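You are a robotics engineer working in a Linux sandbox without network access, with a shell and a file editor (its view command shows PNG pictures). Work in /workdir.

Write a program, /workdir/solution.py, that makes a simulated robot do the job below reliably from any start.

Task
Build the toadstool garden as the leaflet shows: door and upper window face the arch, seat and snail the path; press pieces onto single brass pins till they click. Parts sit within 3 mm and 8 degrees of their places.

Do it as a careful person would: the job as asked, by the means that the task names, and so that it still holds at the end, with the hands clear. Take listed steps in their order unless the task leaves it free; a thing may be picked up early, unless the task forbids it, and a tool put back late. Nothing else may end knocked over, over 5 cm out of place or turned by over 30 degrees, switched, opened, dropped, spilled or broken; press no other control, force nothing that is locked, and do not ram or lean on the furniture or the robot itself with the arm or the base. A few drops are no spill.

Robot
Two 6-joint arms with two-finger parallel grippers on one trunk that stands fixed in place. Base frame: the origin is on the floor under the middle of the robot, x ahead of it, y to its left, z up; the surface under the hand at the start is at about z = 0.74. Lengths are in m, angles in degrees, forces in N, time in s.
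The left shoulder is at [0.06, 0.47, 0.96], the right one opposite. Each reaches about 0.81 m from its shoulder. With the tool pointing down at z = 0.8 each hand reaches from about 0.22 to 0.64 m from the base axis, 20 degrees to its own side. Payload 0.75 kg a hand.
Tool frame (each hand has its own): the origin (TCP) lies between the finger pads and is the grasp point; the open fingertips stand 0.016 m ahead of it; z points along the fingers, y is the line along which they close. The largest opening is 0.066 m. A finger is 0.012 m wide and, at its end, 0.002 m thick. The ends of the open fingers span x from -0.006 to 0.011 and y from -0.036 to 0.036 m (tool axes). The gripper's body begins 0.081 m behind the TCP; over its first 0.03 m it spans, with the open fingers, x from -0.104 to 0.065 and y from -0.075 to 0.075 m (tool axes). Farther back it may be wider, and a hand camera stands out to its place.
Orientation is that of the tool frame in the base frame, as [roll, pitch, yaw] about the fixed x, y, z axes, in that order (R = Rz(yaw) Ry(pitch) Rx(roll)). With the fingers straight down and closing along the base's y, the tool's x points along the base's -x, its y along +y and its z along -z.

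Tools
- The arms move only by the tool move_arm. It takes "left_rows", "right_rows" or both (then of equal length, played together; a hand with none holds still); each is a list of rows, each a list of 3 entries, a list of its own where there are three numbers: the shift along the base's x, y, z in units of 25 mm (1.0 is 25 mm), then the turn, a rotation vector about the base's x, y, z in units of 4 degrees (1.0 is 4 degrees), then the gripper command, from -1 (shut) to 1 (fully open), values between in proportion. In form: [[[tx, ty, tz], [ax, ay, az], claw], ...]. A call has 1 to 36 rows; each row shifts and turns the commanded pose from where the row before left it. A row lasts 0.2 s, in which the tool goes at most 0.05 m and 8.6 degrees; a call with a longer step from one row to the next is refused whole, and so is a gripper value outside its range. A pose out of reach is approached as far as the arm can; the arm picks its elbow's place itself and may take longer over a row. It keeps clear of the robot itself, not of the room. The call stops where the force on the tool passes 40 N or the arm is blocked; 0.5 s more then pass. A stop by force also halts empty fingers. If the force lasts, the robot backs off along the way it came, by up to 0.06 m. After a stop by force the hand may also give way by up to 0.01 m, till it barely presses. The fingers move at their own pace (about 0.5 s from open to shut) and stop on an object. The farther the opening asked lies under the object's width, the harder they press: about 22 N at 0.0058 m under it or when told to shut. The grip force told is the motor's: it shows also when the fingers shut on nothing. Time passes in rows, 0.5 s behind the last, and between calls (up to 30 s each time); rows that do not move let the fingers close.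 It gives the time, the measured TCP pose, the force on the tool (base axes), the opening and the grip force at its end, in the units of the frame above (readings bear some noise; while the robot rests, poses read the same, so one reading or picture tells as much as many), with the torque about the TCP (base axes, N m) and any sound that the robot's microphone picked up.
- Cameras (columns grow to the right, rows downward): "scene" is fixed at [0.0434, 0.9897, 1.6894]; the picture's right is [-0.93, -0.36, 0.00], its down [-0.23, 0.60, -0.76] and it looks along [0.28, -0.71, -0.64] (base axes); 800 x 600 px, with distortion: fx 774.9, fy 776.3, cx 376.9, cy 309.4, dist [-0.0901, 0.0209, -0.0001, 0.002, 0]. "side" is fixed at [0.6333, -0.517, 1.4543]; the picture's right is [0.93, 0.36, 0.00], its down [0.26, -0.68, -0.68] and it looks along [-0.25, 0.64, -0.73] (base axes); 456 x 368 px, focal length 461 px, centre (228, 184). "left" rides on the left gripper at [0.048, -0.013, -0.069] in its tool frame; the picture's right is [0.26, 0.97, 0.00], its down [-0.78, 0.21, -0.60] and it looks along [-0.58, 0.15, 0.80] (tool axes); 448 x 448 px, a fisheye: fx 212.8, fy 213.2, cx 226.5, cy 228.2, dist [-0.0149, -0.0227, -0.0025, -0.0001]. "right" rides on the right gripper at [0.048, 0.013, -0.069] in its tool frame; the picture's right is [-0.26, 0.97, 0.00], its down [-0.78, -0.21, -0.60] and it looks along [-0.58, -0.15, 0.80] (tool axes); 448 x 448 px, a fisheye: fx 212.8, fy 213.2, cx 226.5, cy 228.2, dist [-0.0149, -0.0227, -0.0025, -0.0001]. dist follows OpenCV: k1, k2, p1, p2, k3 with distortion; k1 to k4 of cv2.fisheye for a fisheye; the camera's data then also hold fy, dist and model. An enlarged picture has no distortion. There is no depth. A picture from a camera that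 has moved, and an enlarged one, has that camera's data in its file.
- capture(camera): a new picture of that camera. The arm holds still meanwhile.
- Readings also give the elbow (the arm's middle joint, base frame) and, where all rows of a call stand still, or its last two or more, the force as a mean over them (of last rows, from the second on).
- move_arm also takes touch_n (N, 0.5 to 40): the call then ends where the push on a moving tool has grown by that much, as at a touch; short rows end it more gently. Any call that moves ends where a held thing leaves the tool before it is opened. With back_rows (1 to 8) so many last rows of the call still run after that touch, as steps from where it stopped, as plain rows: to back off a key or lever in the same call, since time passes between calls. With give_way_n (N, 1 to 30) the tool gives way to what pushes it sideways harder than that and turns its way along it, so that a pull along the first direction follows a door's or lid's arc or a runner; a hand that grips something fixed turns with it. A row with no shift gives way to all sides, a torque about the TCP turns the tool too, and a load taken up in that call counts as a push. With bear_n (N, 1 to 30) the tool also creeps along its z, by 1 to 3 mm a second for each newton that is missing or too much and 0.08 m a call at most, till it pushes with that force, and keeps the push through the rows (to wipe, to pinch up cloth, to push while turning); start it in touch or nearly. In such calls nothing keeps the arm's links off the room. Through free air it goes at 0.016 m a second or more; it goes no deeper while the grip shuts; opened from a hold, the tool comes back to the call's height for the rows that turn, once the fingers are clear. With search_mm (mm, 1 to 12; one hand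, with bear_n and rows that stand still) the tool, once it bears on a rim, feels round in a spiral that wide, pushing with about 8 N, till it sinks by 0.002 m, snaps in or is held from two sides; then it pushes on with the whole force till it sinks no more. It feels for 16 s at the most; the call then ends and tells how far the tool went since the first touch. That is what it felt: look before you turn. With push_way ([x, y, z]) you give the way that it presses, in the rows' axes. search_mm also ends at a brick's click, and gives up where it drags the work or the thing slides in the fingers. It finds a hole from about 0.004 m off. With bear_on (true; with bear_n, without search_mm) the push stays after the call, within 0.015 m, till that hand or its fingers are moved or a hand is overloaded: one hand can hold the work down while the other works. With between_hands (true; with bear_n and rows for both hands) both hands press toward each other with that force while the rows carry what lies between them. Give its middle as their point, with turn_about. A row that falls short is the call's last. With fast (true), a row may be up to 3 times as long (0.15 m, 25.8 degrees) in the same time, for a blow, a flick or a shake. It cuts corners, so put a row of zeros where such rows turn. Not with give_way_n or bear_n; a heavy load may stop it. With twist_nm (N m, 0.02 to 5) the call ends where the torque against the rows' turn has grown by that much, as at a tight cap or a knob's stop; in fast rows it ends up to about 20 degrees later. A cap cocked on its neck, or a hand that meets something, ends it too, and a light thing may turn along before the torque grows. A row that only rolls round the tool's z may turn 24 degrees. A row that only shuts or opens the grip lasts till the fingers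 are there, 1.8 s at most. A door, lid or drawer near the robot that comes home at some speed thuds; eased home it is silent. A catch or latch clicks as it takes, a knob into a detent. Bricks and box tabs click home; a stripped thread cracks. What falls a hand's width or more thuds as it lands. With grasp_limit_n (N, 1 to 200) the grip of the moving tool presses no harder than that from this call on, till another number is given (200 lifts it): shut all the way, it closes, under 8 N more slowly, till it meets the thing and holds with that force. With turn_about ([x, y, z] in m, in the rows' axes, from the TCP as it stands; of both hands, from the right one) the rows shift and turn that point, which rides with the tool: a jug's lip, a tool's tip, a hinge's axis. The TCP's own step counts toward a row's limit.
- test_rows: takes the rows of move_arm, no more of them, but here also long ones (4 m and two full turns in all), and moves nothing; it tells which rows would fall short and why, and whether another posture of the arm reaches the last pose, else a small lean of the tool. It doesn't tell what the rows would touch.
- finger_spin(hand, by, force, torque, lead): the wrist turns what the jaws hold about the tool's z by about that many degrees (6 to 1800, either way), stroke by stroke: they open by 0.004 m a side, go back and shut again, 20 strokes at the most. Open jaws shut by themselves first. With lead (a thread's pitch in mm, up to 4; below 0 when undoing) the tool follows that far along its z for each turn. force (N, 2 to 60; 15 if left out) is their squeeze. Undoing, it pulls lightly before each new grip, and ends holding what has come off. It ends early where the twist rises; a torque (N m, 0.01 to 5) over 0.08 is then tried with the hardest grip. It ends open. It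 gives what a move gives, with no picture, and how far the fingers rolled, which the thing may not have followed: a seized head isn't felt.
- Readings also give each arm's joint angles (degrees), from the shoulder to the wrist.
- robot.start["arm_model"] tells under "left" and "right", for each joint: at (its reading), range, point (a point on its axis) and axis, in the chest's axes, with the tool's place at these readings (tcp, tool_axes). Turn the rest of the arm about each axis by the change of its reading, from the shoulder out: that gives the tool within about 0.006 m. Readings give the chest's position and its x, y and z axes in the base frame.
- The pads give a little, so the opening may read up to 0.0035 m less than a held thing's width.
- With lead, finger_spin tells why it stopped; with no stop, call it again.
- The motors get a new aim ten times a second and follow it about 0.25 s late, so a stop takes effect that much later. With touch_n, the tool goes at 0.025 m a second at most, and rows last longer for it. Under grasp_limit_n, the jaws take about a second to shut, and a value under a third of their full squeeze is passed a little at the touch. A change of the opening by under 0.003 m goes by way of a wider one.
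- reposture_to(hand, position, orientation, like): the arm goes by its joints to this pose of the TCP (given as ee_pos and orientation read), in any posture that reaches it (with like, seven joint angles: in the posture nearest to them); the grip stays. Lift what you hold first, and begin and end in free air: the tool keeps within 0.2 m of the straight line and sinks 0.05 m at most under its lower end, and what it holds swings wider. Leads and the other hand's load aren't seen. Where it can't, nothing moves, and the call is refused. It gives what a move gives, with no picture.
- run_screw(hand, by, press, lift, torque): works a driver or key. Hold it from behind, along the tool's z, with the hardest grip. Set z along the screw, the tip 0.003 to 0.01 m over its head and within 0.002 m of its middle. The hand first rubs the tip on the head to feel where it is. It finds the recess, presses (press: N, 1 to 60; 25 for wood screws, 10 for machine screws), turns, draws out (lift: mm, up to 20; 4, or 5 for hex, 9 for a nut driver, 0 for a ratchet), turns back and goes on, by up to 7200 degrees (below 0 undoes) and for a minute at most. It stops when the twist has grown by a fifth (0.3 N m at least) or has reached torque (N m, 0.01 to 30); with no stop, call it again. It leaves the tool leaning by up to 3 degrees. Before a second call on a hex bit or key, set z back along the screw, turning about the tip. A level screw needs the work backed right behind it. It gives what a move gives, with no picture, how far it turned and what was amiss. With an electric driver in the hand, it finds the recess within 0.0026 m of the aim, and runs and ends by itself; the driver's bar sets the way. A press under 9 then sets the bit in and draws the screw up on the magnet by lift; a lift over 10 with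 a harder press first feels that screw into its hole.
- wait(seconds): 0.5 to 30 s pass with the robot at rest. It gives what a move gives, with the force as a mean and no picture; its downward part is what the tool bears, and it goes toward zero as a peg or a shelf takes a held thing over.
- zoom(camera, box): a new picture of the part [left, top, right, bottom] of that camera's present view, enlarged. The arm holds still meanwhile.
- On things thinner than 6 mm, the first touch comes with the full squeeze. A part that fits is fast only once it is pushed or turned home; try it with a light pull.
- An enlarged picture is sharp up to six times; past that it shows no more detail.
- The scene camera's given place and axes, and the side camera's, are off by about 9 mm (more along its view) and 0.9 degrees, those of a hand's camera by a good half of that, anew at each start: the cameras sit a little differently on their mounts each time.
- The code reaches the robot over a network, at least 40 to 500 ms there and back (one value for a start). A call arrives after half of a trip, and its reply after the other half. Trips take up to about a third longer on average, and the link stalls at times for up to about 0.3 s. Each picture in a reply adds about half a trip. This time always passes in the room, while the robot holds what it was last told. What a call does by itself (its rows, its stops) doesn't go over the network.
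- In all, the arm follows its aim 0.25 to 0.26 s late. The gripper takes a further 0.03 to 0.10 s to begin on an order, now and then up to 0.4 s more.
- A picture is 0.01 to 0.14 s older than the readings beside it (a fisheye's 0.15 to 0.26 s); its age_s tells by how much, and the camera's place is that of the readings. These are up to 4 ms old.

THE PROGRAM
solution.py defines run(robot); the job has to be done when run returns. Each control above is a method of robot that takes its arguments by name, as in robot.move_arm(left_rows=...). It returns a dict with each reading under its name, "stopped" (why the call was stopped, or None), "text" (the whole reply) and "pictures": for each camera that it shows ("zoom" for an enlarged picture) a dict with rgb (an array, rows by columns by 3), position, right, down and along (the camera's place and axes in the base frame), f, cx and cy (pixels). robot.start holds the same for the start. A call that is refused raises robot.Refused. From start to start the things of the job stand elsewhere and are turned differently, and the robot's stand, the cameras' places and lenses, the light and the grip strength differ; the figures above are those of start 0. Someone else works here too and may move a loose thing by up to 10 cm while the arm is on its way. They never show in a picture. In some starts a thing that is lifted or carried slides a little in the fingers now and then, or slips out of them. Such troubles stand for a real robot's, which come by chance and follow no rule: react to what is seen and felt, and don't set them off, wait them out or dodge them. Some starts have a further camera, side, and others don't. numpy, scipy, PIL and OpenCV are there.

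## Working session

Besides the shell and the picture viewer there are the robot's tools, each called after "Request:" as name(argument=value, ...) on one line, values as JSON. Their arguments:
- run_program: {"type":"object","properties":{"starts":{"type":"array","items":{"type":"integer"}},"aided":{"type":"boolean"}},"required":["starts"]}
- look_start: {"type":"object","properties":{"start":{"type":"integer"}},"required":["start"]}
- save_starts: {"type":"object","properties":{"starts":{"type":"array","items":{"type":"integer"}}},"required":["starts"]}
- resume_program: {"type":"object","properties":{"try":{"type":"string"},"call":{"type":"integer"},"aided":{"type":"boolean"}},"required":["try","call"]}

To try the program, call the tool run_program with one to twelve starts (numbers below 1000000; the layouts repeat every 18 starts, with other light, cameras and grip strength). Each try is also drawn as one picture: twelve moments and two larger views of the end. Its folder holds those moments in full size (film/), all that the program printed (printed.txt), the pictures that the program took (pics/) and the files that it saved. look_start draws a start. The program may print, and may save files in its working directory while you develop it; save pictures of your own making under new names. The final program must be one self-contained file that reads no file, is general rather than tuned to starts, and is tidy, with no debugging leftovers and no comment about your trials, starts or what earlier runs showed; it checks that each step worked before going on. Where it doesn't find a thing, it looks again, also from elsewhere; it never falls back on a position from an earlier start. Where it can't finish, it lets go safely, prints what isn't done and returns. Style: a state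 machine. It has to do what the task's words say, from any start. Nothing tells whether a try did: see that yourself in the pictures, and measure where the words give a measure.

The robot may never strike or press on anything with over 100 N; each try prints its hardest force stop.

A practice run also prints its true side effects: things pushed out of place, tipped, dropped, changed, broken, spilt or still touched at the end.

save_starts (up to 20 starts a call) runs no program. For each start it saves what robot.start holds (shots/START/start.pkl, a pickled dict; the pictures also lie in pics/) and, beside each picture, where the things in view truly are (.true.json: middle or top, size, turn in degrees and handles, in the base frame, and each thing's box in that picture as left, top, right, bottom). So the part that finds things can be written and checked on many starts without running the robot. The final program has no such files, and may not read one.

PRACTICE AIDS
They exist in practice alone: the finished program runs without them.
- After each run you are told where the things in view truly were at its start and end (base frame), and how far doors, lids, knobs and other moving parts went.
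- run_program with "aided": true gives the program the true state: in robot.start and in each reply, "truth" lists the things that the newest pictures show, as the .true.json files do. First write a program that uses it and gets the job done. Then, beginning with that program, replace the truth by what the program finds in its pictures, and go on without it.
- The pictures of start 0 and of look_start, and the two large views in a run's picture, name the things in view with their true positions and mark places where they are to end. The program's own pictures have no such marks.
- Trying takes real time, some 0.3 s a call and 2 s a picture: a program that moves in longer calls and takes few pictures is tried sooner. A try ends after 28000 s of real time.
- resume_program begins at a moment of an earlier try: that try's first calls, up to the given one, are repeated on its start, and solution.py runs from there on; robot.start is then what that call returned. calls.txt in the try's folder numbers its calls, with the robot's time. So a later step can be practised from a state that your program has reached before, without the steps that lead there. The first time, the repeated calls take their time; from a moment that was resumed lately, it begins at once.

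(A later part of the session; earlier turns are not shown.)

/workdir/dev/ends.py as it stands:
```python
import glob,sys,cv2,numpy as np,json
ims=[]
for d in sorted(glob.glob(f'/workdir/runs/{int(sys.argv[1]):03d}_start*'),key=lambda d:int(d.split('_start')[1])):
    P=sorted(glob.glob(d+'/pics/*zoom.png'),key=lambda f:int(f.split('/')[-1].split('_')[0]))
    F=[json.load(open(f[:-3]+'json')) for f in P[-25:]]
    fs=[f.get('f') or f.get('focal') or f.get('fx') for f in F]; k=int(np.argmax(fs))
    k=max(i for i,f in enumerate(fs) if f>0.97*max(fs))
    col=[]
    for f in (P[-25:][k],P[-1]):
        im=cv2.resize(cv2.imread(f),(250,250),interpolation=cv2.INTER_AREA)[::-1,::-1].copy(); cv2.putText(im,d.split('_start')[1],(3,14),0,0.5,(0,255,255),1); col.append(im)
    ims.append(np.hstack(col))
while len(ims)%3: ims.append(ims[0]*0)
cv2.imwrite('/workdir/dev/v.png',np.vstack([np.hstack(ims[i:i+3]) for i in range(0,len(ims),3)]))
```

View /workdir/dev/v.png

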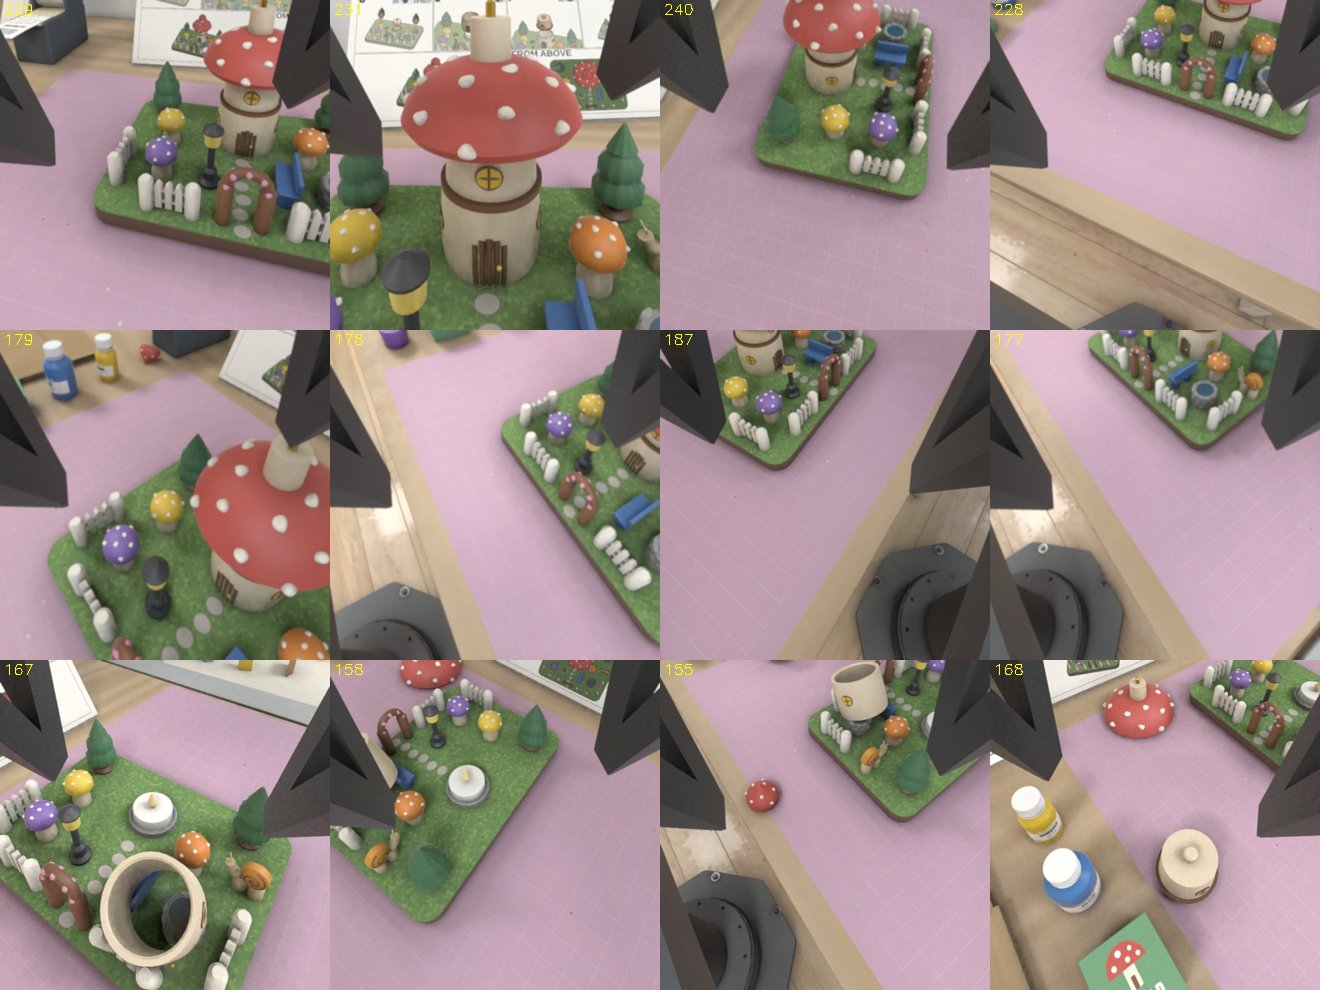

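```bash
cd /workdir && ls && wc -l src/*.py && md5sum solution.py backup/final_d.py && diff -r src backup/src_d | head -120
```

```text
__pycache__
backup
dev
pics
runs
shots
solution.py
src
start0
    30 src/a_head.py
    63 src/b_geometry.py
    61 src/c_shapes.py
   208 src/d_kit.py
   227 src/e_vision.py
   114 src/f_lawn.py
   355 src/g_arm.py
   219 src/h_find.py
   304 src/i_room.py
   630 src/k_job.py
  2211 total
8076a16eae26315221aab734ca64d49a  solution.py
118b3063866353bb0d567c976dadfb4e  backup/final_d.py
diff -r src/h_find.py backup/src_d/h_find.py
189d188
<     rivals = [piece for piece in known if piece.kind.colour == kind.colour]
192c191
<         return len(sure) < count and not any(piece.covers(point) for piece in rivals + sure)
---
>         return len(sure) < count and not any(piece.covers(point) for piece in known + sure)
215c214
<         if support > 0.5 + 0.15 * any(other.covers(piece.core) for other in known) and is_new(piece.core):
---
>         if support > 0.5 and is_new(piece.core):
diff -r src/k_job.py backup/src_d/k_job.py
146d145
<         log('  views', ' '.join(f"{a.side[0]}{norm(e[:3])/MM:.1f}/{norm(e[3:])/DEG:.2f}" for a, q, c in sightings for e in [gap(a.forward(q + a.offsets) @ a.mount, self.base @ c)]))  # DEV
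```

```bash
cd /workdir && cp backup/final_d.py solution.py && sed -n 1,330p src/k_job.py
```

```text
# ---------------------------------------------------------------- the job

TABLE_HEIGHT = 0.74
# Calibration views: towards the shoulder, across, distance; then turn, slant, dip and roll in degrees.
CALIBRATION_VIEWS = [
    (0.03, 0.04, 0.2, 50, 30, 8, 0), (0.03, 0, 0.36, 20, 56, 10, 0), (0.03, 0.02, 0.2, 0, 52, 10, 0),
    (0.05, 0, 0.19, -45, 40, 14, 0), (0.03, -0.04, 0.22, -80, 25, 5, 0), (0.05, 0, 0.36, -15, 40, 14, 20),
    (0.05, 0, 0.19, 0, 15, 10, 30), (-0.03, 0, 0.2, 0, 30, 16, -30), (0.05, 0, 0.22, 85, 25, 8, 0)]
SURVEY_SPOTS = [(0.32, 0.3), (0.33, 0.1), (0.34, -0.08), (0.5, -0.14), (0.5, 0.14),
                (0.66, -0.06), (0.67, 0.1), (0.75, 0.31), (0.63, 0.29), (0.49, 0.33)]
# Where to aim beside a pin, try after try.
PROBES = np.array([(0, 0, 0), (0, 0, 0), (1.2, 0, 0), (-0.6, 1, 0), (-0.6, -1, 0)]) * MM
MOST_TROUBLES = 12
EMPTY = 1.5 * MM    # fingers that are nearer than this hold nothing
SURVEY_TURNS = (0, 40, -40)
ON_TABLE = np.array([20 * MM, 20 * MM, 1 * MM, 0.3 * DEG, 0.3 * DEG, 5 * DEG])
SEATED = np.array([1 * MM, 1 * MM, 2 * MM, 3 * DEG, 3 * DEG, 3 * DEG])
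STACKED = np.array([1.5 * MM, 1.5 * MM, 0.5 * MM, 0.7 * DEG, 0.7 * DEG, 1 * DEG])


class Job:
    """The state machine. Each state is a method that returns the next one."""

    def __init__(self, robot):
        self.arms = tuple(Arm(robot, side) for side in ("left", "right"))
        self.base = self.lawn = None
        self.calibrated = False
        self.table = TABLE_HEIGHT
        self.clutter = np.full(CELLS[::-1], TABLE_HEIGHT + 0.06, np.float32)
        self.mat = None
        self.loose = []
        self.built = {}         # slot: the piece's pose on the base
        self.arm = self.arms[0]     # the arm that is out; the other is parked
        self.move = None        # the move under way
        self.held = None        # the piece's pose in the tool's frame
        self.planned = None     # the tool's pose in which the move is meant to end
        self.tries = self.replans = self.surveys = self.troubles = 0
        self.fruitless = 0      # surveys since a piece was last picked up
        self.stale = True       # things may have changed since the last survey

    # ---- getting about

    def pieces(self):
        return self.loose + [Piece(slot.kind, self.base @ place) for slot, place in self.built.items()]

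    def room(self, without=None, pieces=None):
        points = [apply(piece.place, piece.kind.skin) for piece in pieces or self.pieces() if piece is not without]
        if self.base is not None:
            points.append(apply(self.base, BASE_SKIN))
        return Room(heights_of(points), self.clutter, self.table, self.mat)

    def planner(self, piece, pieces=None, picks=None):
        return Planner(self.room(piece, pieces), self.arms, piece, picks)

    def neighbours(self, place):
        """(shape, pose) of the other pieces that may hide the one under way at this place."""
        return [(piece.kind.shape, piece.place) for piece in self.pieces()
                if piece is not self.move.piece and norm(piece.place[:2, 3] - place[:2, 3]) < 0.1]

    def use(self, arm):
        """Parks the other arm if it is out."""
        if self.arm is not arm:
            self.go(self.arm.parked)
        self.arm = arm

    def load(self):
        """Points of what the hand holds, in the tool's frame."""
        return [] if self.held is None else [apply(self.held, self.move.piece.kind.skin[::5])]

    def hand_and_load(self):
        return np.vstack([hand_points(self.arm.opening), *self.load()])

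    def go(self, tool, opening=None):
        self.arm.travel(self.arm.within_reach(tool), self.room(), self.load(), opening)

    def look(self, point, distance, half_angle, turn=0, slant=15, dip=12, roll=0):
        """A picture of a point from about the wished direction, or None if the arm cannot get there."""
        room, hand = self.room(), hand_points(FULL_OPENING)
        for share, extra in itertools.product((1, 0.75, 0.5, 0.25, 0), range(slant, 64, 3)):
            heading = self.arm.bearing(point) + share * turn * DEG
            tool = self.arm.viewpoint(point, distance, heading, extra * DEG, dip * DEG) @ upright(0, 0, 0, roll * DEG)
            clear = raised(tool, max(room.lift_needed(apply(tool, hand)), 0))
            if self.arm.reaches(clear) and tool[2, 3] > self.table + 0.095:
                self.go(clear, FULL_OPENING)
                return self.arm.snap(point, half_angle * DEG)
        return None

    def nearest_arm(self, point):
        return min(self.arms, key=lambda arm: norm(point - arm.shoulder))

    # ---- states: getting to know the arms and the table

    def start(self):
        for arm in self.arms:
            arm.reposture(arm.parked)
        return self.find_base

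    def find_base(self):
        """Looks for the lawn and maps its grass."""
        height = TABLE_HEIGHT + LAWN_HEIGHT
        for x, y in ((0.47, 0.03), (0.47, -0.15), (0.47, 0.2), (0.33, 0), (0.62, 0)):
            point = np.array([x, y, height])
            self.use(self.nearest_arm(point))
            wide = self.look_at_grass(point, 0.38, 34)
            for patch in green_patches(wide, height) if wide else ():
                if self.map_lawn(patch[:3, 3]):
                    return self.calibrate
        raise Trouble("the garden base was not found")

    def look_at_grass(self, point, distance=0.32, half_angle=26):
        """A picture of the whole base, which also sets the camera's white balance."""
        self.arm.gain = np.ones(3)
        picture = self.look(point, distance, half_angle)
        if picture:
            self.arm.gain = picture.balance()
        return picture

    def map_lawn(self, point):
        self.use(self.nearest_arm(point))
        picture = self.look_at_grass(point)
        for patch in green_patches(picture, point[2]) if picture else ():
            rough = fit_shape([picture], LAWN, patch, FREE, (24, 12, 6, 3)).place
            fit = max((fit_shape([picture], BASE, rough @ upright(0, 0, 0, yaw), FREE, (4, 3, 2, 2))
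                       for yaw in (0, math.pi)), key=lambda fit: fit.support)
            log('ref', fit.support)  # DEV
            if fit.support > 0.55:
                self.lawn = Lawn(picture, fit.place)
                self.base = upright(*fit.place[:2, 3], point[2], yaw_of(fit.place))
                return True
        return False

    def calibrate(self):
        """Looks at the lawn from many sides with each arm and fits the arms' errors."""
        sightings, seen, middle = [], self.base, self.base[:3, 3]
        for arm in sorted(self.arms, key=lambda arm: arm is not self.arm):
            self.use(arm)
            toward = rot((0, 0, arm.bearing(middle) + math.pi))
            for view in [None] + CALIBRATION_VIEWS:
                picture = (self.look(middle + toward @ (*view[:2], 0), view[2], min(22, 4.6 / view[2]), *view[3:])
                           if view else self.look_at_grass(middle))
                found = picture and self.lawn.locate(picture, seen)
                if found is not None:
                    seen = found
                    sightings.append((arm, arm.read_joints, inv(seen) @ picture.place))
        self.base, misfit = calibrate(sightings, self.base)
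        log('  views', ' '.join(f"{a.side[0]}{norm(e[:3])/MM:.1f}/{norm(e[3:])/DEG:.2f}" for a, q, c in sightings for e in [gap(a.forward(q + a.offsets) @ a.mount, self.base @ c)]))  # DEV
        log('cal', misfit, len(sightings), self.base[:3, 3] / MM, yaw_of(self.base) / DEG)  # DEV
        keep('cal', self.base, {arm.side: (arm.offsets, arm.mount, arm.gain, arm.root) for arm in self.arms})  # DEV
        if misfit > 1.6 or len(sightings) < 16:
            for arm in self.arms:
                arm.offsets, arm.mount, arm.root = np.zeros(6), arm.told_mount, np.eye(4)
            raise Trouble("the views of the lawn do not agree")
        self.table, self.calibrated = self.base[2, 3] - LAWN_HEIGHT, True
        return self.survey

    def survey(self):
        """Looks over the whole table: where the base and the loose pieces are, and what else stands there."""
        pictures, turn = [], SURVEY_TURNS[self.surveys % len(SURVEY_TURNS)]
        self.surveys, self.fruitless, self.stale = self.surveys + 1, self.fruitless + 1, False
        for arm in sorted(self.arms, key=lambda arm: arm is not self.arm):
            self.use(arm)
            pictures += [self.look(np.array([x, y * arm.sign, self.table + 0.01]), 0.33, 24, turn, slant=27)
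                         for x, y in SURVEY_SPOTS]
        pictures = [picture for picture in pictures if picture]
        self.relocate_base(pictures)
        while slot := self.vacated(pictures):
            del self.built[slot]
        self.list_loose(pictures)
        known = [(piece.kind.shape, piece.place) for piece in self.pieces()] + [(PLINTH, self.base)]
        self.mat = find_mat(pictures, self.table)
        self.clutter = carve_clutter(pictures, self.table, self.mat, known)
        log('survey', len(self.loose), [(p.kind.name[:4], *(p.place[:2, 3] / MM).round().astype(int).tolist(), round(yaw_of(p.place) / DEG)) + (('LYING', round(lean_of(p.place) / DEG)) if p.fallen else ()) for p in self.loose])  # DEV
        keep('survey', [(p.kind.name, p.place) for p in self.loose], self.base, {LEAFLET.index(s): p for s, p in self.built.items()})  # DEV
        return self.survey if len(self.pieces()) < len(LEAFLET) and self.fruitless < 2 else self.choose

    def relocate_base(self, pictures):
        for picture in sorted(pictures, key=lambda picture: -greenish(picture.rgb).mean())[:4]:
            patches = [patch @ upright(0, 0, 0, yaw) for patch in green_patches(picture, self.base[2, 3])
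                       for yaw in (0, math.pi)]
            for guess in [self.base] + patches:
                found = self.lawn.locate(picture, guess, ON_TABLE)
                if found is not None:
                    self.base = upright(*found[:2, 3], self.table + LAWN_HEIGHT, yaw_of(found))
                    return
        raise Trouble("the garden base was not seen")

    def vacated(self, pictures):
        """A filled slot whose piece the pictures show to be gone, or None."""
        placed = {slot: (slot.kind.shape, self.base @ own) for slot, own in self.built.items()}
        for slot, (shape, place) in reversed(placed.items()):
            others = [body for other, body in placed.items() if other is not slot]
            fit = fit_shape(best_views(pictures, apply(place, slot.kind.core)), shape, place, SEATED, (4, 2), others)
            log('   filled', slot.kind.name, fit.support, fit.length)  # DEV
            if fit.length > 60 and fit.support < 0.25:
                return slot
        return None

    def list_loose(self, pictures):
        """Keeps the pieces that stand where they were and looks for the others."""
        earlier, self.loose = self.loose, []
        for piece in earlier:
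            fit = fit_shape(best_views(pictures, piece.core), piece.kind.shape, piece.place, UPRIGHT, (4, 2))
            if fit.support > 0.6 and norm(gap(piece.place, fit.place)[:3]) < 3 * MM:
                self.loose.append(piece)
        for kind in KINDS:
            count = sum(slot.kind is kind for slot in LEAFLET) - sum(piece.kind is kind for piece in self.pieces())
            self.loose += find_pieces(pictures, kind, (self.table, self.base[2, 3]), count, self.pieces())
        for piece in self.loose:
            if not piece.turn_seen and not piece.fallen:
                piece.place, piece.turn_seen = turn_by_marks(pictures, piece.kind, piece.place)

    # ---- states: one piece after another

    def choose(self):
        """Chooses the next piece and the way to bring it to its place."""
        missing = [slot for slot in LEAFLET if slot not in self.built]
        if not missing:
            return self.finish if self.fruitless else self.inspect
        if self.begin(self.fetch_early()):
            return self.approach
        due = [slot for slot in missing if slot.step == missing[0].step]
        for kind in dict.fromkeys(slot.kind for slot in due):
            if self.begin(self.plan([slot for slot in due if slot.kind is kind])):
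                return self.approach
        for piece in self.loose:
            if piece.fallen and any(slot.kind is piece.kind for slot in due):
                if self.begin(self.planner(piece).stand_up()):
                    return self.approach
        for piece in (piece for slot in due for piece in self.strays(slot)):
            if self.begin(self.planner(piece).detour(wanted=self.on_mat)):
                return self.approach
        if self.fruitless and self.begin(self.make_room({slot.kind for slot in due})):
            return self.approach
        if self.fruitless > len(SURVEY_TURNS):
            return self.finish
        raise Trouble("no way was found to fetch the " + due[0].kind.name)

    def begin(self, move):
        """Makes a move the one under way, if it is possible."""
        if move.cost == math.inf:
            return False
        self.move, move.own = move, inv(self.base) @ move.place
        self.use(move.grasp.arm)
        g = move.grasp; log('ITEM' if self.held is None else 'REPLAN', move.piece.kind.name, move.slot.spot if move.slot else f'aside {move.place[:2, 3] / MM}', 'from', move.piece.place[:2, 3] / MM, g.arm.side, g.spot / MM, 'tilt', g.after.tilt / DEG, 'cost', move.cost)  # DEV
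        return True

    def strays(self, slot):
        """The loose pieces that take up some of a slot's room."""
        room = KDTree(apply(self.base @ slot.place, slot.kind.skin[::4])[:, :2])
        return [piece for piece in self.loose
                if room.query(apply(piece.place, piece.kind.skin[::4])[:, :2])[0].min() < 2 * MM]

    def on_mat(self, place):
        return place[2, 3] < self.base[2, 3] - 2 * MM

    def plan(self, slots):
        """The best move straight to one of these slots, or to a spot from where it is easier."""
        strays = {slot: set(self.strays(slot)) for slot in slots}
        free = {piece: [slot for slot in slots if strays[slot] <= {piece}] for piece in self.loose}
        planners = [self.planner(piece) for piece in self.loose
                    if piece.kind is slots[0].kind and free[piece] and not piece.fallen]
        move = cheapest(planner.direct(slot, self.base @ slot.place)
                        for planner in planners if planner.piece.turn_seen for slot in free[planner.piece])
        if move.cost > 9:
            for planner in planners:
                piece = planner.piece
                detour = planner.detour(self.base @ free[piece][0].place,
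                                        lambda place: piece.turn_seen or place[0, 1] > 0.85)
                if detour.cost + 5 + 2 * piece.detours ** 2 < move.cost:
                    move = detour
        return move

    def fetch_early(self):
        """A move that brings out a piece which the growing garden would cut off before its turn comes."""
        for piece in (piece for piece in self.loose if not piece.within_reach and not piece.fallen):
            last = max(index for index, slot in enumerate(LEAFLET) if slot.kind is piece.kind)
            garden = [Piece(slot.kind, self.base @ slot.place) for slot in LEAFLET[:last]]
            waiting = [other for other in self.loose if any(slot.kind is other.kind for slot in LEAFLET[last:])]
            later = cheapest(self.planner(piece, garden + waiting).picks)
            piece.within_reach = later.cost < 15 or piece.detours > 1
            if not piece.within_reach:
                picks = [pick for pick in self.planner(piece).picks if pick.cost + 5 < later.cost]
                planner = self.planner(piece, garden + self.loose, picks)
                move = planner.detour(self.base @ LEAFLET[last].place, self.on_mat)
                if move.cost < math.inf:
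                    return move
        return Move()

    def make_room(self, kinds):
        """A move that takes a neighbour away from a piece of these kinds."""
        for piece in (piece for piece in self.loose if piece.kind in kinds):
            def distance(place):
                return norm(place[:2, 3] - piece.place[:2, 3])
            for other in sorted(self.loose, key=lambda other: distance(other.place)):
                if other is not piece and distance(other.place) < 0.15 and other.detours < 2:
                    move = self.planner(other).detour(wanted=lambda place: distance(place) > 0.17)
                    if move.cost < math.inf:
                        return move
        return Move()

    def approach(self):
        """Takes a close look at the piece from just above it."""
        arm, piece, stance = self.arm, self.move.piece, self.move.grasp.before
        self.go(raised(piece.place @ stance.tool, self.headroom(piece.place)), stance.opening(PICK_MARGIN))
        picture = arm.snap(piece.core, 22 * DEG)
        rough, others = sweep([picture], piece.kind.shape, [piece.place], 6 * MM), self.neighbours(piece.place)
        fit = fit_shape([picture], piece.kind.shape, rough, unmoved(piece.kind, rough), (8, 4, 2, 2), others)
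        fit = reconsider(picture, piece.kind, fit, others)
        keep('look', piece.kind.name, fit.place); log('  look', fit.support, six(gap(piece.place, fit.place)))  # DEV
        if fit.support < 0.4:
            self.loose.remove(piece)
            raise Trouble("the " + piece.kind.name + " is not where it was")
        change, piece.place = gap(piece.place, fit.place), fit.place
        return self.pick if norm(change[:2]) < 4 * MM and abs(change[5]) < 8 * DEG else self.choose

    def headroom(self, place):
        """How far the hand has to rise from its grasp to clear the piece."""
        top = apply(place, self.move.piece.kind.skin)[:, 2].max()
        return top - apply(place, self.move.grasp.spot)[2] + 0.024

    def pick(self):
        arm, piece, grasp = self.arm, self.move.piece, self.move.grasp
        tool = piece.place @ grasp.before.tool
        if not arm.descend(tool, PAD, 1.2 * MM):
            raise Trouble("the hand does not get down to the " + piece.kind.name)
        log('  down', six(gap(tool, arm.tool)))  # DEV
        arm.set_fingers(0)
        for _ in range(3):
            if arm.opening + MM - grasp.width > 2 * MM:     # caught askew: each new squeeze turns it further
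                log('  askew', arm.opening / MM, grasp.width / MM)  # DEV
```

```bash
cd /workdir && cat src/h_find.py && python dev/ends.py 044
```

```text
# ---------------------------------------------------------------- finding pieces

CELL = 2 * MM
CORNER = np.array([0.1, -0.66])     # the maps of the table begin here
CELLS = (420, 660)
WORKSPACE = ((0.18, -0.48), (0.82, 0.5))


def on_level(picture, image, height):
    """An image of the picture's size, laid onto the table's map at some height."""
    return cv2.warpPerspective(image, picture.homography(pose((*CORNER, height)), CELL), CELLS,
                               flags=cv2.WARP_INVERSE_MAP | cv2.INTER_LINEAR)


def colour_spots(pictures, colour, radius, height, count):
    """The places where all pictures show a patch of this colour and radius at this height."""
    total = views = 0
    for picture in pictures:
        in_view = picture.open_view.astype(np.float32)
        total = total + on_level(picture, picture.likeness(colour) * in_view, height)
        views = views + on_level(picture, in_view, height)
    share, size = total / (views + 0.2), min(radius, 0.03) / CELL
    score = cv2.GaussianBlur(share, (0, 0), 0.3 * size) - cv2.GaussianBlur(share, (0, 0), 1.2 * size)
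    rows, columns = np.nonzero((score == cv2.dilate(score, np.ones((15, 15)))) & (score > 0.04))
    spots = CORNER + np.c_[columns, rows][np.argsort(-score[rows, columns])] * CELL
    return spots[((spots > WORKSPACE[0]) & (spots < WORKSPACE[1])).all(1)][:count]


def best_views(pictures, point, count=4):
    """The pictures that show a point, those first that have it near their middle."""
    showing = [picture for picture in pictures if picture.shows(point, 15)]
    return sorted(showing, key=lambda picture: norm(picture.project(point) - picture.size / 2))[:count]


def sweep(pictures, shape, places, radius):
    """Of these poses and all their level shifts within the radius, the one that best frames the shape's colours."""
    shifts = box(*[np.linspace(-radius, radius, 13)] * 2, (0,))
    colours = {solid.colour for solid in shape}
    maps = [{colour: cv2.blur(picture.likeness(colour), (3, 3)) for colour in colours} for picture in pictures]
    best, most = places[0], -1
    for place in places:
        scores, count = np.zeros(len(shifts)), 10
        for picture, likeness in zip(pictures, maps):
            outline = trace(picture, shape, place, spacing=6)
            moves = picture.project(place[:3, 3] + shifts) - picture.project(place[:3, 3])
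            step = outline.normals * radius / 7 * picture.focal / norm(place[:3, 3] - picture.place[:3, 3])
            count += len(step)
            for colour in np.unique(outline.colours):
                rows = outline.colours == colour
                inside, outside = (cv2.remap(likeness[colour], (pixels[rows] + moves[:, None]).astype(np.float32),
                                             None, cv2.INTER_NEAREST)
                                   for pixels in (outline.pixels - step, outline.pixels + step))
                scores += (inside * (1 - outside)).sum(1)
        if scores.max() / count > most:
            best, most = pose(shifts[scores.argmax()]) @ place, scores.max() / count
    return best


def turns_of(kind, place, stride):
    """The pose turned about the vertical into all ways that look different."""
    pivot = apply(place, kind.waist)
    return [upright(*pivot, yaw) @ pose(-pivot) @ place for yaw in np.arange(0, kind.period_at(place) or DEG, stride)]


def unmoved(kind, place):
    """How far a loose piece may be from where it was seen before."""
    return np.array([5 * MM, 5 * MM, 0.5 * MM, 0.01 * DEG, 0.01 * DEG, (6 if kind.period_at(place) else 0.01) * DEG])


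def examine(views, kind, place, others=()):
    """Fits a loose piece whose place is known roughly and whose turn is not."""
    fallen = has_fallen(place)
    if kind.radius > 16 * MM:
        place = sweep(views, kind.shape, turns_of(kind, place, 30 * DEG)[:12 if fallen else 6], kind.radius)
    places = [sweep(views, kind.shape, turns_of(kind, place, 15 * DEG), 9 * MM)]
    if kind in REVERSIBLE or fallen:
        places.append(sweep(views, kind.shape, turns_of(kind, places[0], 15 * DEG)[11:14], 12 * MM))
    return max((fit_shape(views, kind.shape, place, PROPPED if fallen else UPRIGHT, (6, 4, 2), others)
                for place in places), key=lambda fit: fit.support)


def reconsider(picture, kind, fit, others):
    """The fit, or a clearly better one with the piece turned another way."""
    if fit.support > 0.8 or not (kind in OBLONG or has_fallen(fit.place)):
        return fit
    afresh = examine([picture], kind, fit.place, others)
    return afresh if afresh.support > fit.support + 0.1 else fit


def find_cocked(picture, kind, place, others):
    """Fits a piece for two pins of which one end has missed its pin."""
    posts = [solid.points.mean(0) * (1, 1, 0) for solid in kind.shape[:2]]
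    places = []
    for (pivot, end), aside, up in itertools.product((posts, posts[::-1]), range(-12, 13, 4), range(0, 13, 4)):
        way = end - pivot
        turn = rot(np.cross(way, (0, aside * MM, up * MM)) / (way @ way))
        places.append(place @ pose(pivot, turn) @ pose(-pivot))
    rough = sweep([picture], kind.shape, places, 3 * MM)
    return fit_shape([picture], kind.shape, rough, LEANING / 3, (8, 4, 2, 2), others)


def swung(held, angle):
    """A pose in the tool's frame, turned about the line through the pads."""
    return pose(PAD, rot((0, angle, 0))) @ pose(-PAD) @ held


def play_in_fingers(tool, place, spread):
    """Covariance of a held piece's pose, from deviations in the tool's axes about the pads."""
    axes, lever = tool[:3, :3], place[:3, 3] - apply(tool, PAD)
    effect = np.block([[axes, np.cross(axes.T, lever).T], [np.zeros((3, 3)), axes]]) * spread
    return effect @ effect.T


def fit_held(picture, kind, tool, place, spread, others):
    freedom = play_in_fingers(tool, place, np.multiply(spread, np.repeat([MM, DEG], 3)))
    return fit_shape([picture], kind.shape, place, freedom, (12, 6, 3, 2, 2), others)


def find_slipped(picture, kind, tool, held, others):
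    """Fits a piece that may lie turned, reversed or rolled between the pads, or has slid down and swung about them."""
    pads, ranges = pose(apply(tool, PAD)), (range(-40, 41, 8), range(172, 189, 8))
    groups = [[pads @ upright(0, 0, 0, yaw * DEG) @ inv(pads) @ tool @ held for yaw in yaws]
              for yaws in ranges[:(kind in OBLONG) + (kind in REVERSIBLE)]]
    if not kind.period:
        ahead = np.cross(tool[:3, 1], (0, 0, 1))
        groups.append([pads @ pose(turn=rot(ahead * roll * DEG)) @ inv(pads) @ tool @ swung(held, angle * DEG)
                       for roll in range(-30, 31, 5) for angle in range(-16, 17, 8)])
    for slide in np.arange(-4, 26, 4) * MM:
        lower = inv(tool) @ raised(tool @ held, -slide)
        groups.append([tool @ swung(lower, angle * DEG) for angle in range(-96, 97, 8)])
    fits = [fit_held(picture, kind, tool, sweep([picture], kind.shape, places, 3 * MM), (4, 0.5, 4, 3, 8, 4), others)
            for places in groups]
    return max(fits, key=lambda fit: fit.support * min(fit.length, 120))


def match_marks(pictures, kind, place):
    """All turns of a storey, this one first, and how much of its door and windows is found and missed at each."""
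    marks = [solid for solid in kind.shape if norm(solid.points.mean(0)[:2]) > 0.02]
    spots = skin(marks, 1.5 * MM)
    places = turns_of(kind, place, 3 * DEG)
    found, missed = np.zeros((2, len(places)))
    for picture in pictures:
        marked = np.maximum(picture.likeness("brown"), picture.likeness("pane"))
        points = np.array([apply(turned, spots) for turned in places])
        outward, sight = (points - place[:3, 3]) * (1, 1, 0), picture.place[:3, 3] - points
        facing = (outward * sight).sum(2) / norm(outward, axis=2) / norm(sight, axis=2)
        pixels = picture.project(points)
        columns, rows = np.moveaxis(np.clip(pixels, 0, picture.size - 1).astype(int), -1, 0)
        weights = np.maximum(facing - 0.15, 0) * picture.holds(pixels) * picture.open_view[rows, columns]
        found += (weights * marked[rows, columns]).sum(1)
        missed += (weights * (1 - marked[rows, columns])).sum(1)
    return places, found, missed


def turn_by_marks(pictures, kind, place):
    """A storey turned so that its door and windows match the pictures, and whether any was seen."""
    places, found, missed = match_marks(pictures, kind, place)
    best = np.argmax(found - 0.6 * missed)
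    log('   marks', kind.name, found[best].round(1), missed[best].round(1), round(yaw_of(places[best]) / DEG))  # DEV
    views = best_views(pictures, apply(place, kind.core), 8)
    fit = fit_shape(views, kind.shape, places[best], unmoved(kind, place), (6, 4, 2, 2))
    return fit.place, bool(found[best] > max(8, missed[best]))


@dataclass(eq=False)
class Piece:
    kind: Kind
    place: np.ndarray
    turn_seen: bool = True
    within_reach: bool = False      # known to be so even when the garden has grown
    detours: int = 0

    @property
    def core(self):
        return apply(self.place, self.kind.core)

    @property
    def fallen(self):
        return has_fallen(self.place)

    def covers(self, point):
        """Whether a point lies in the piece or close above or beside it."""
        return norm(apply(self.place, self.kind.skin[::8])[:, :2] - point[:2], axis=1).min() < 5 * MM


def find_pieces(pictures, kind, levels, count, known):
    """Up to count pieces of a kind that stand, lie or lean on one of the levels and are not among the known ones."""
    sure, doubtful, rated = [], [], []
    rivals = [piece for piece in known if piece.kind.colour == kind.colour]

    def is_new(point):
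        return len(sure) < count and not any(piece.covers(point) for piece in rivals + sure)

    for posture, level in itertools.product(kind.postures, levels):
        if len(sure) >= count:
            break
        colour, middle = (kind.flank, kind.waist) if has_fallen(posture) else (kind.colour, kind.core)
        height = level + apply(posture, middle)[2]
        for spot in filter(is_new, colour_spots(pictures, colour, kind.radius, height, 32)):
            views = best_views(pictures, np.r_[spot, height], 6 if kind in REVERSIBLE else 4)
            fit = examine(views, kind, upright(*spot, level) @ posture)
            piece = Piece(kind, fit.place, kind not in STOREYS)
            if fit.length > 40 and is_new(piece.core):
                if fit.support > 0.68 + 0.1 * piece.fallen:
                    sure.append(piece)
                else:
                    doubtful.append((fit.support, piece, views))
    for support, piece, views in sorted(doubtful, key=lambda entry: -entry[0])[:8] if len(sure) < count else ():
        leaning = fit_shape(views, kind.shape, piece.place, LEANING, (12, 8, 6, 4, 2, 2))
        log('   doubt', kind.name, support, piece.core / MM, lean_of(piece.place) / DEG, leaning.support, leaning.length, lean_of(leaning.place) / DEG)  # DEV
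        if leaning.length > 80 and leaning.support > max(support + 0.12, 0.65):
            support, piece.place = leaning.support, leaning.place
        rated.append((support, piece))
    for support, piece in sorted(rated, key=lambda entry: 0.05 * entry[1].fallen - entry[0]):
        if support > 0.5 + 0.15 * any(other.covers(piece.core) for other in known) and is_new(piece.core):
            sure.append(piece)
    return sure
```

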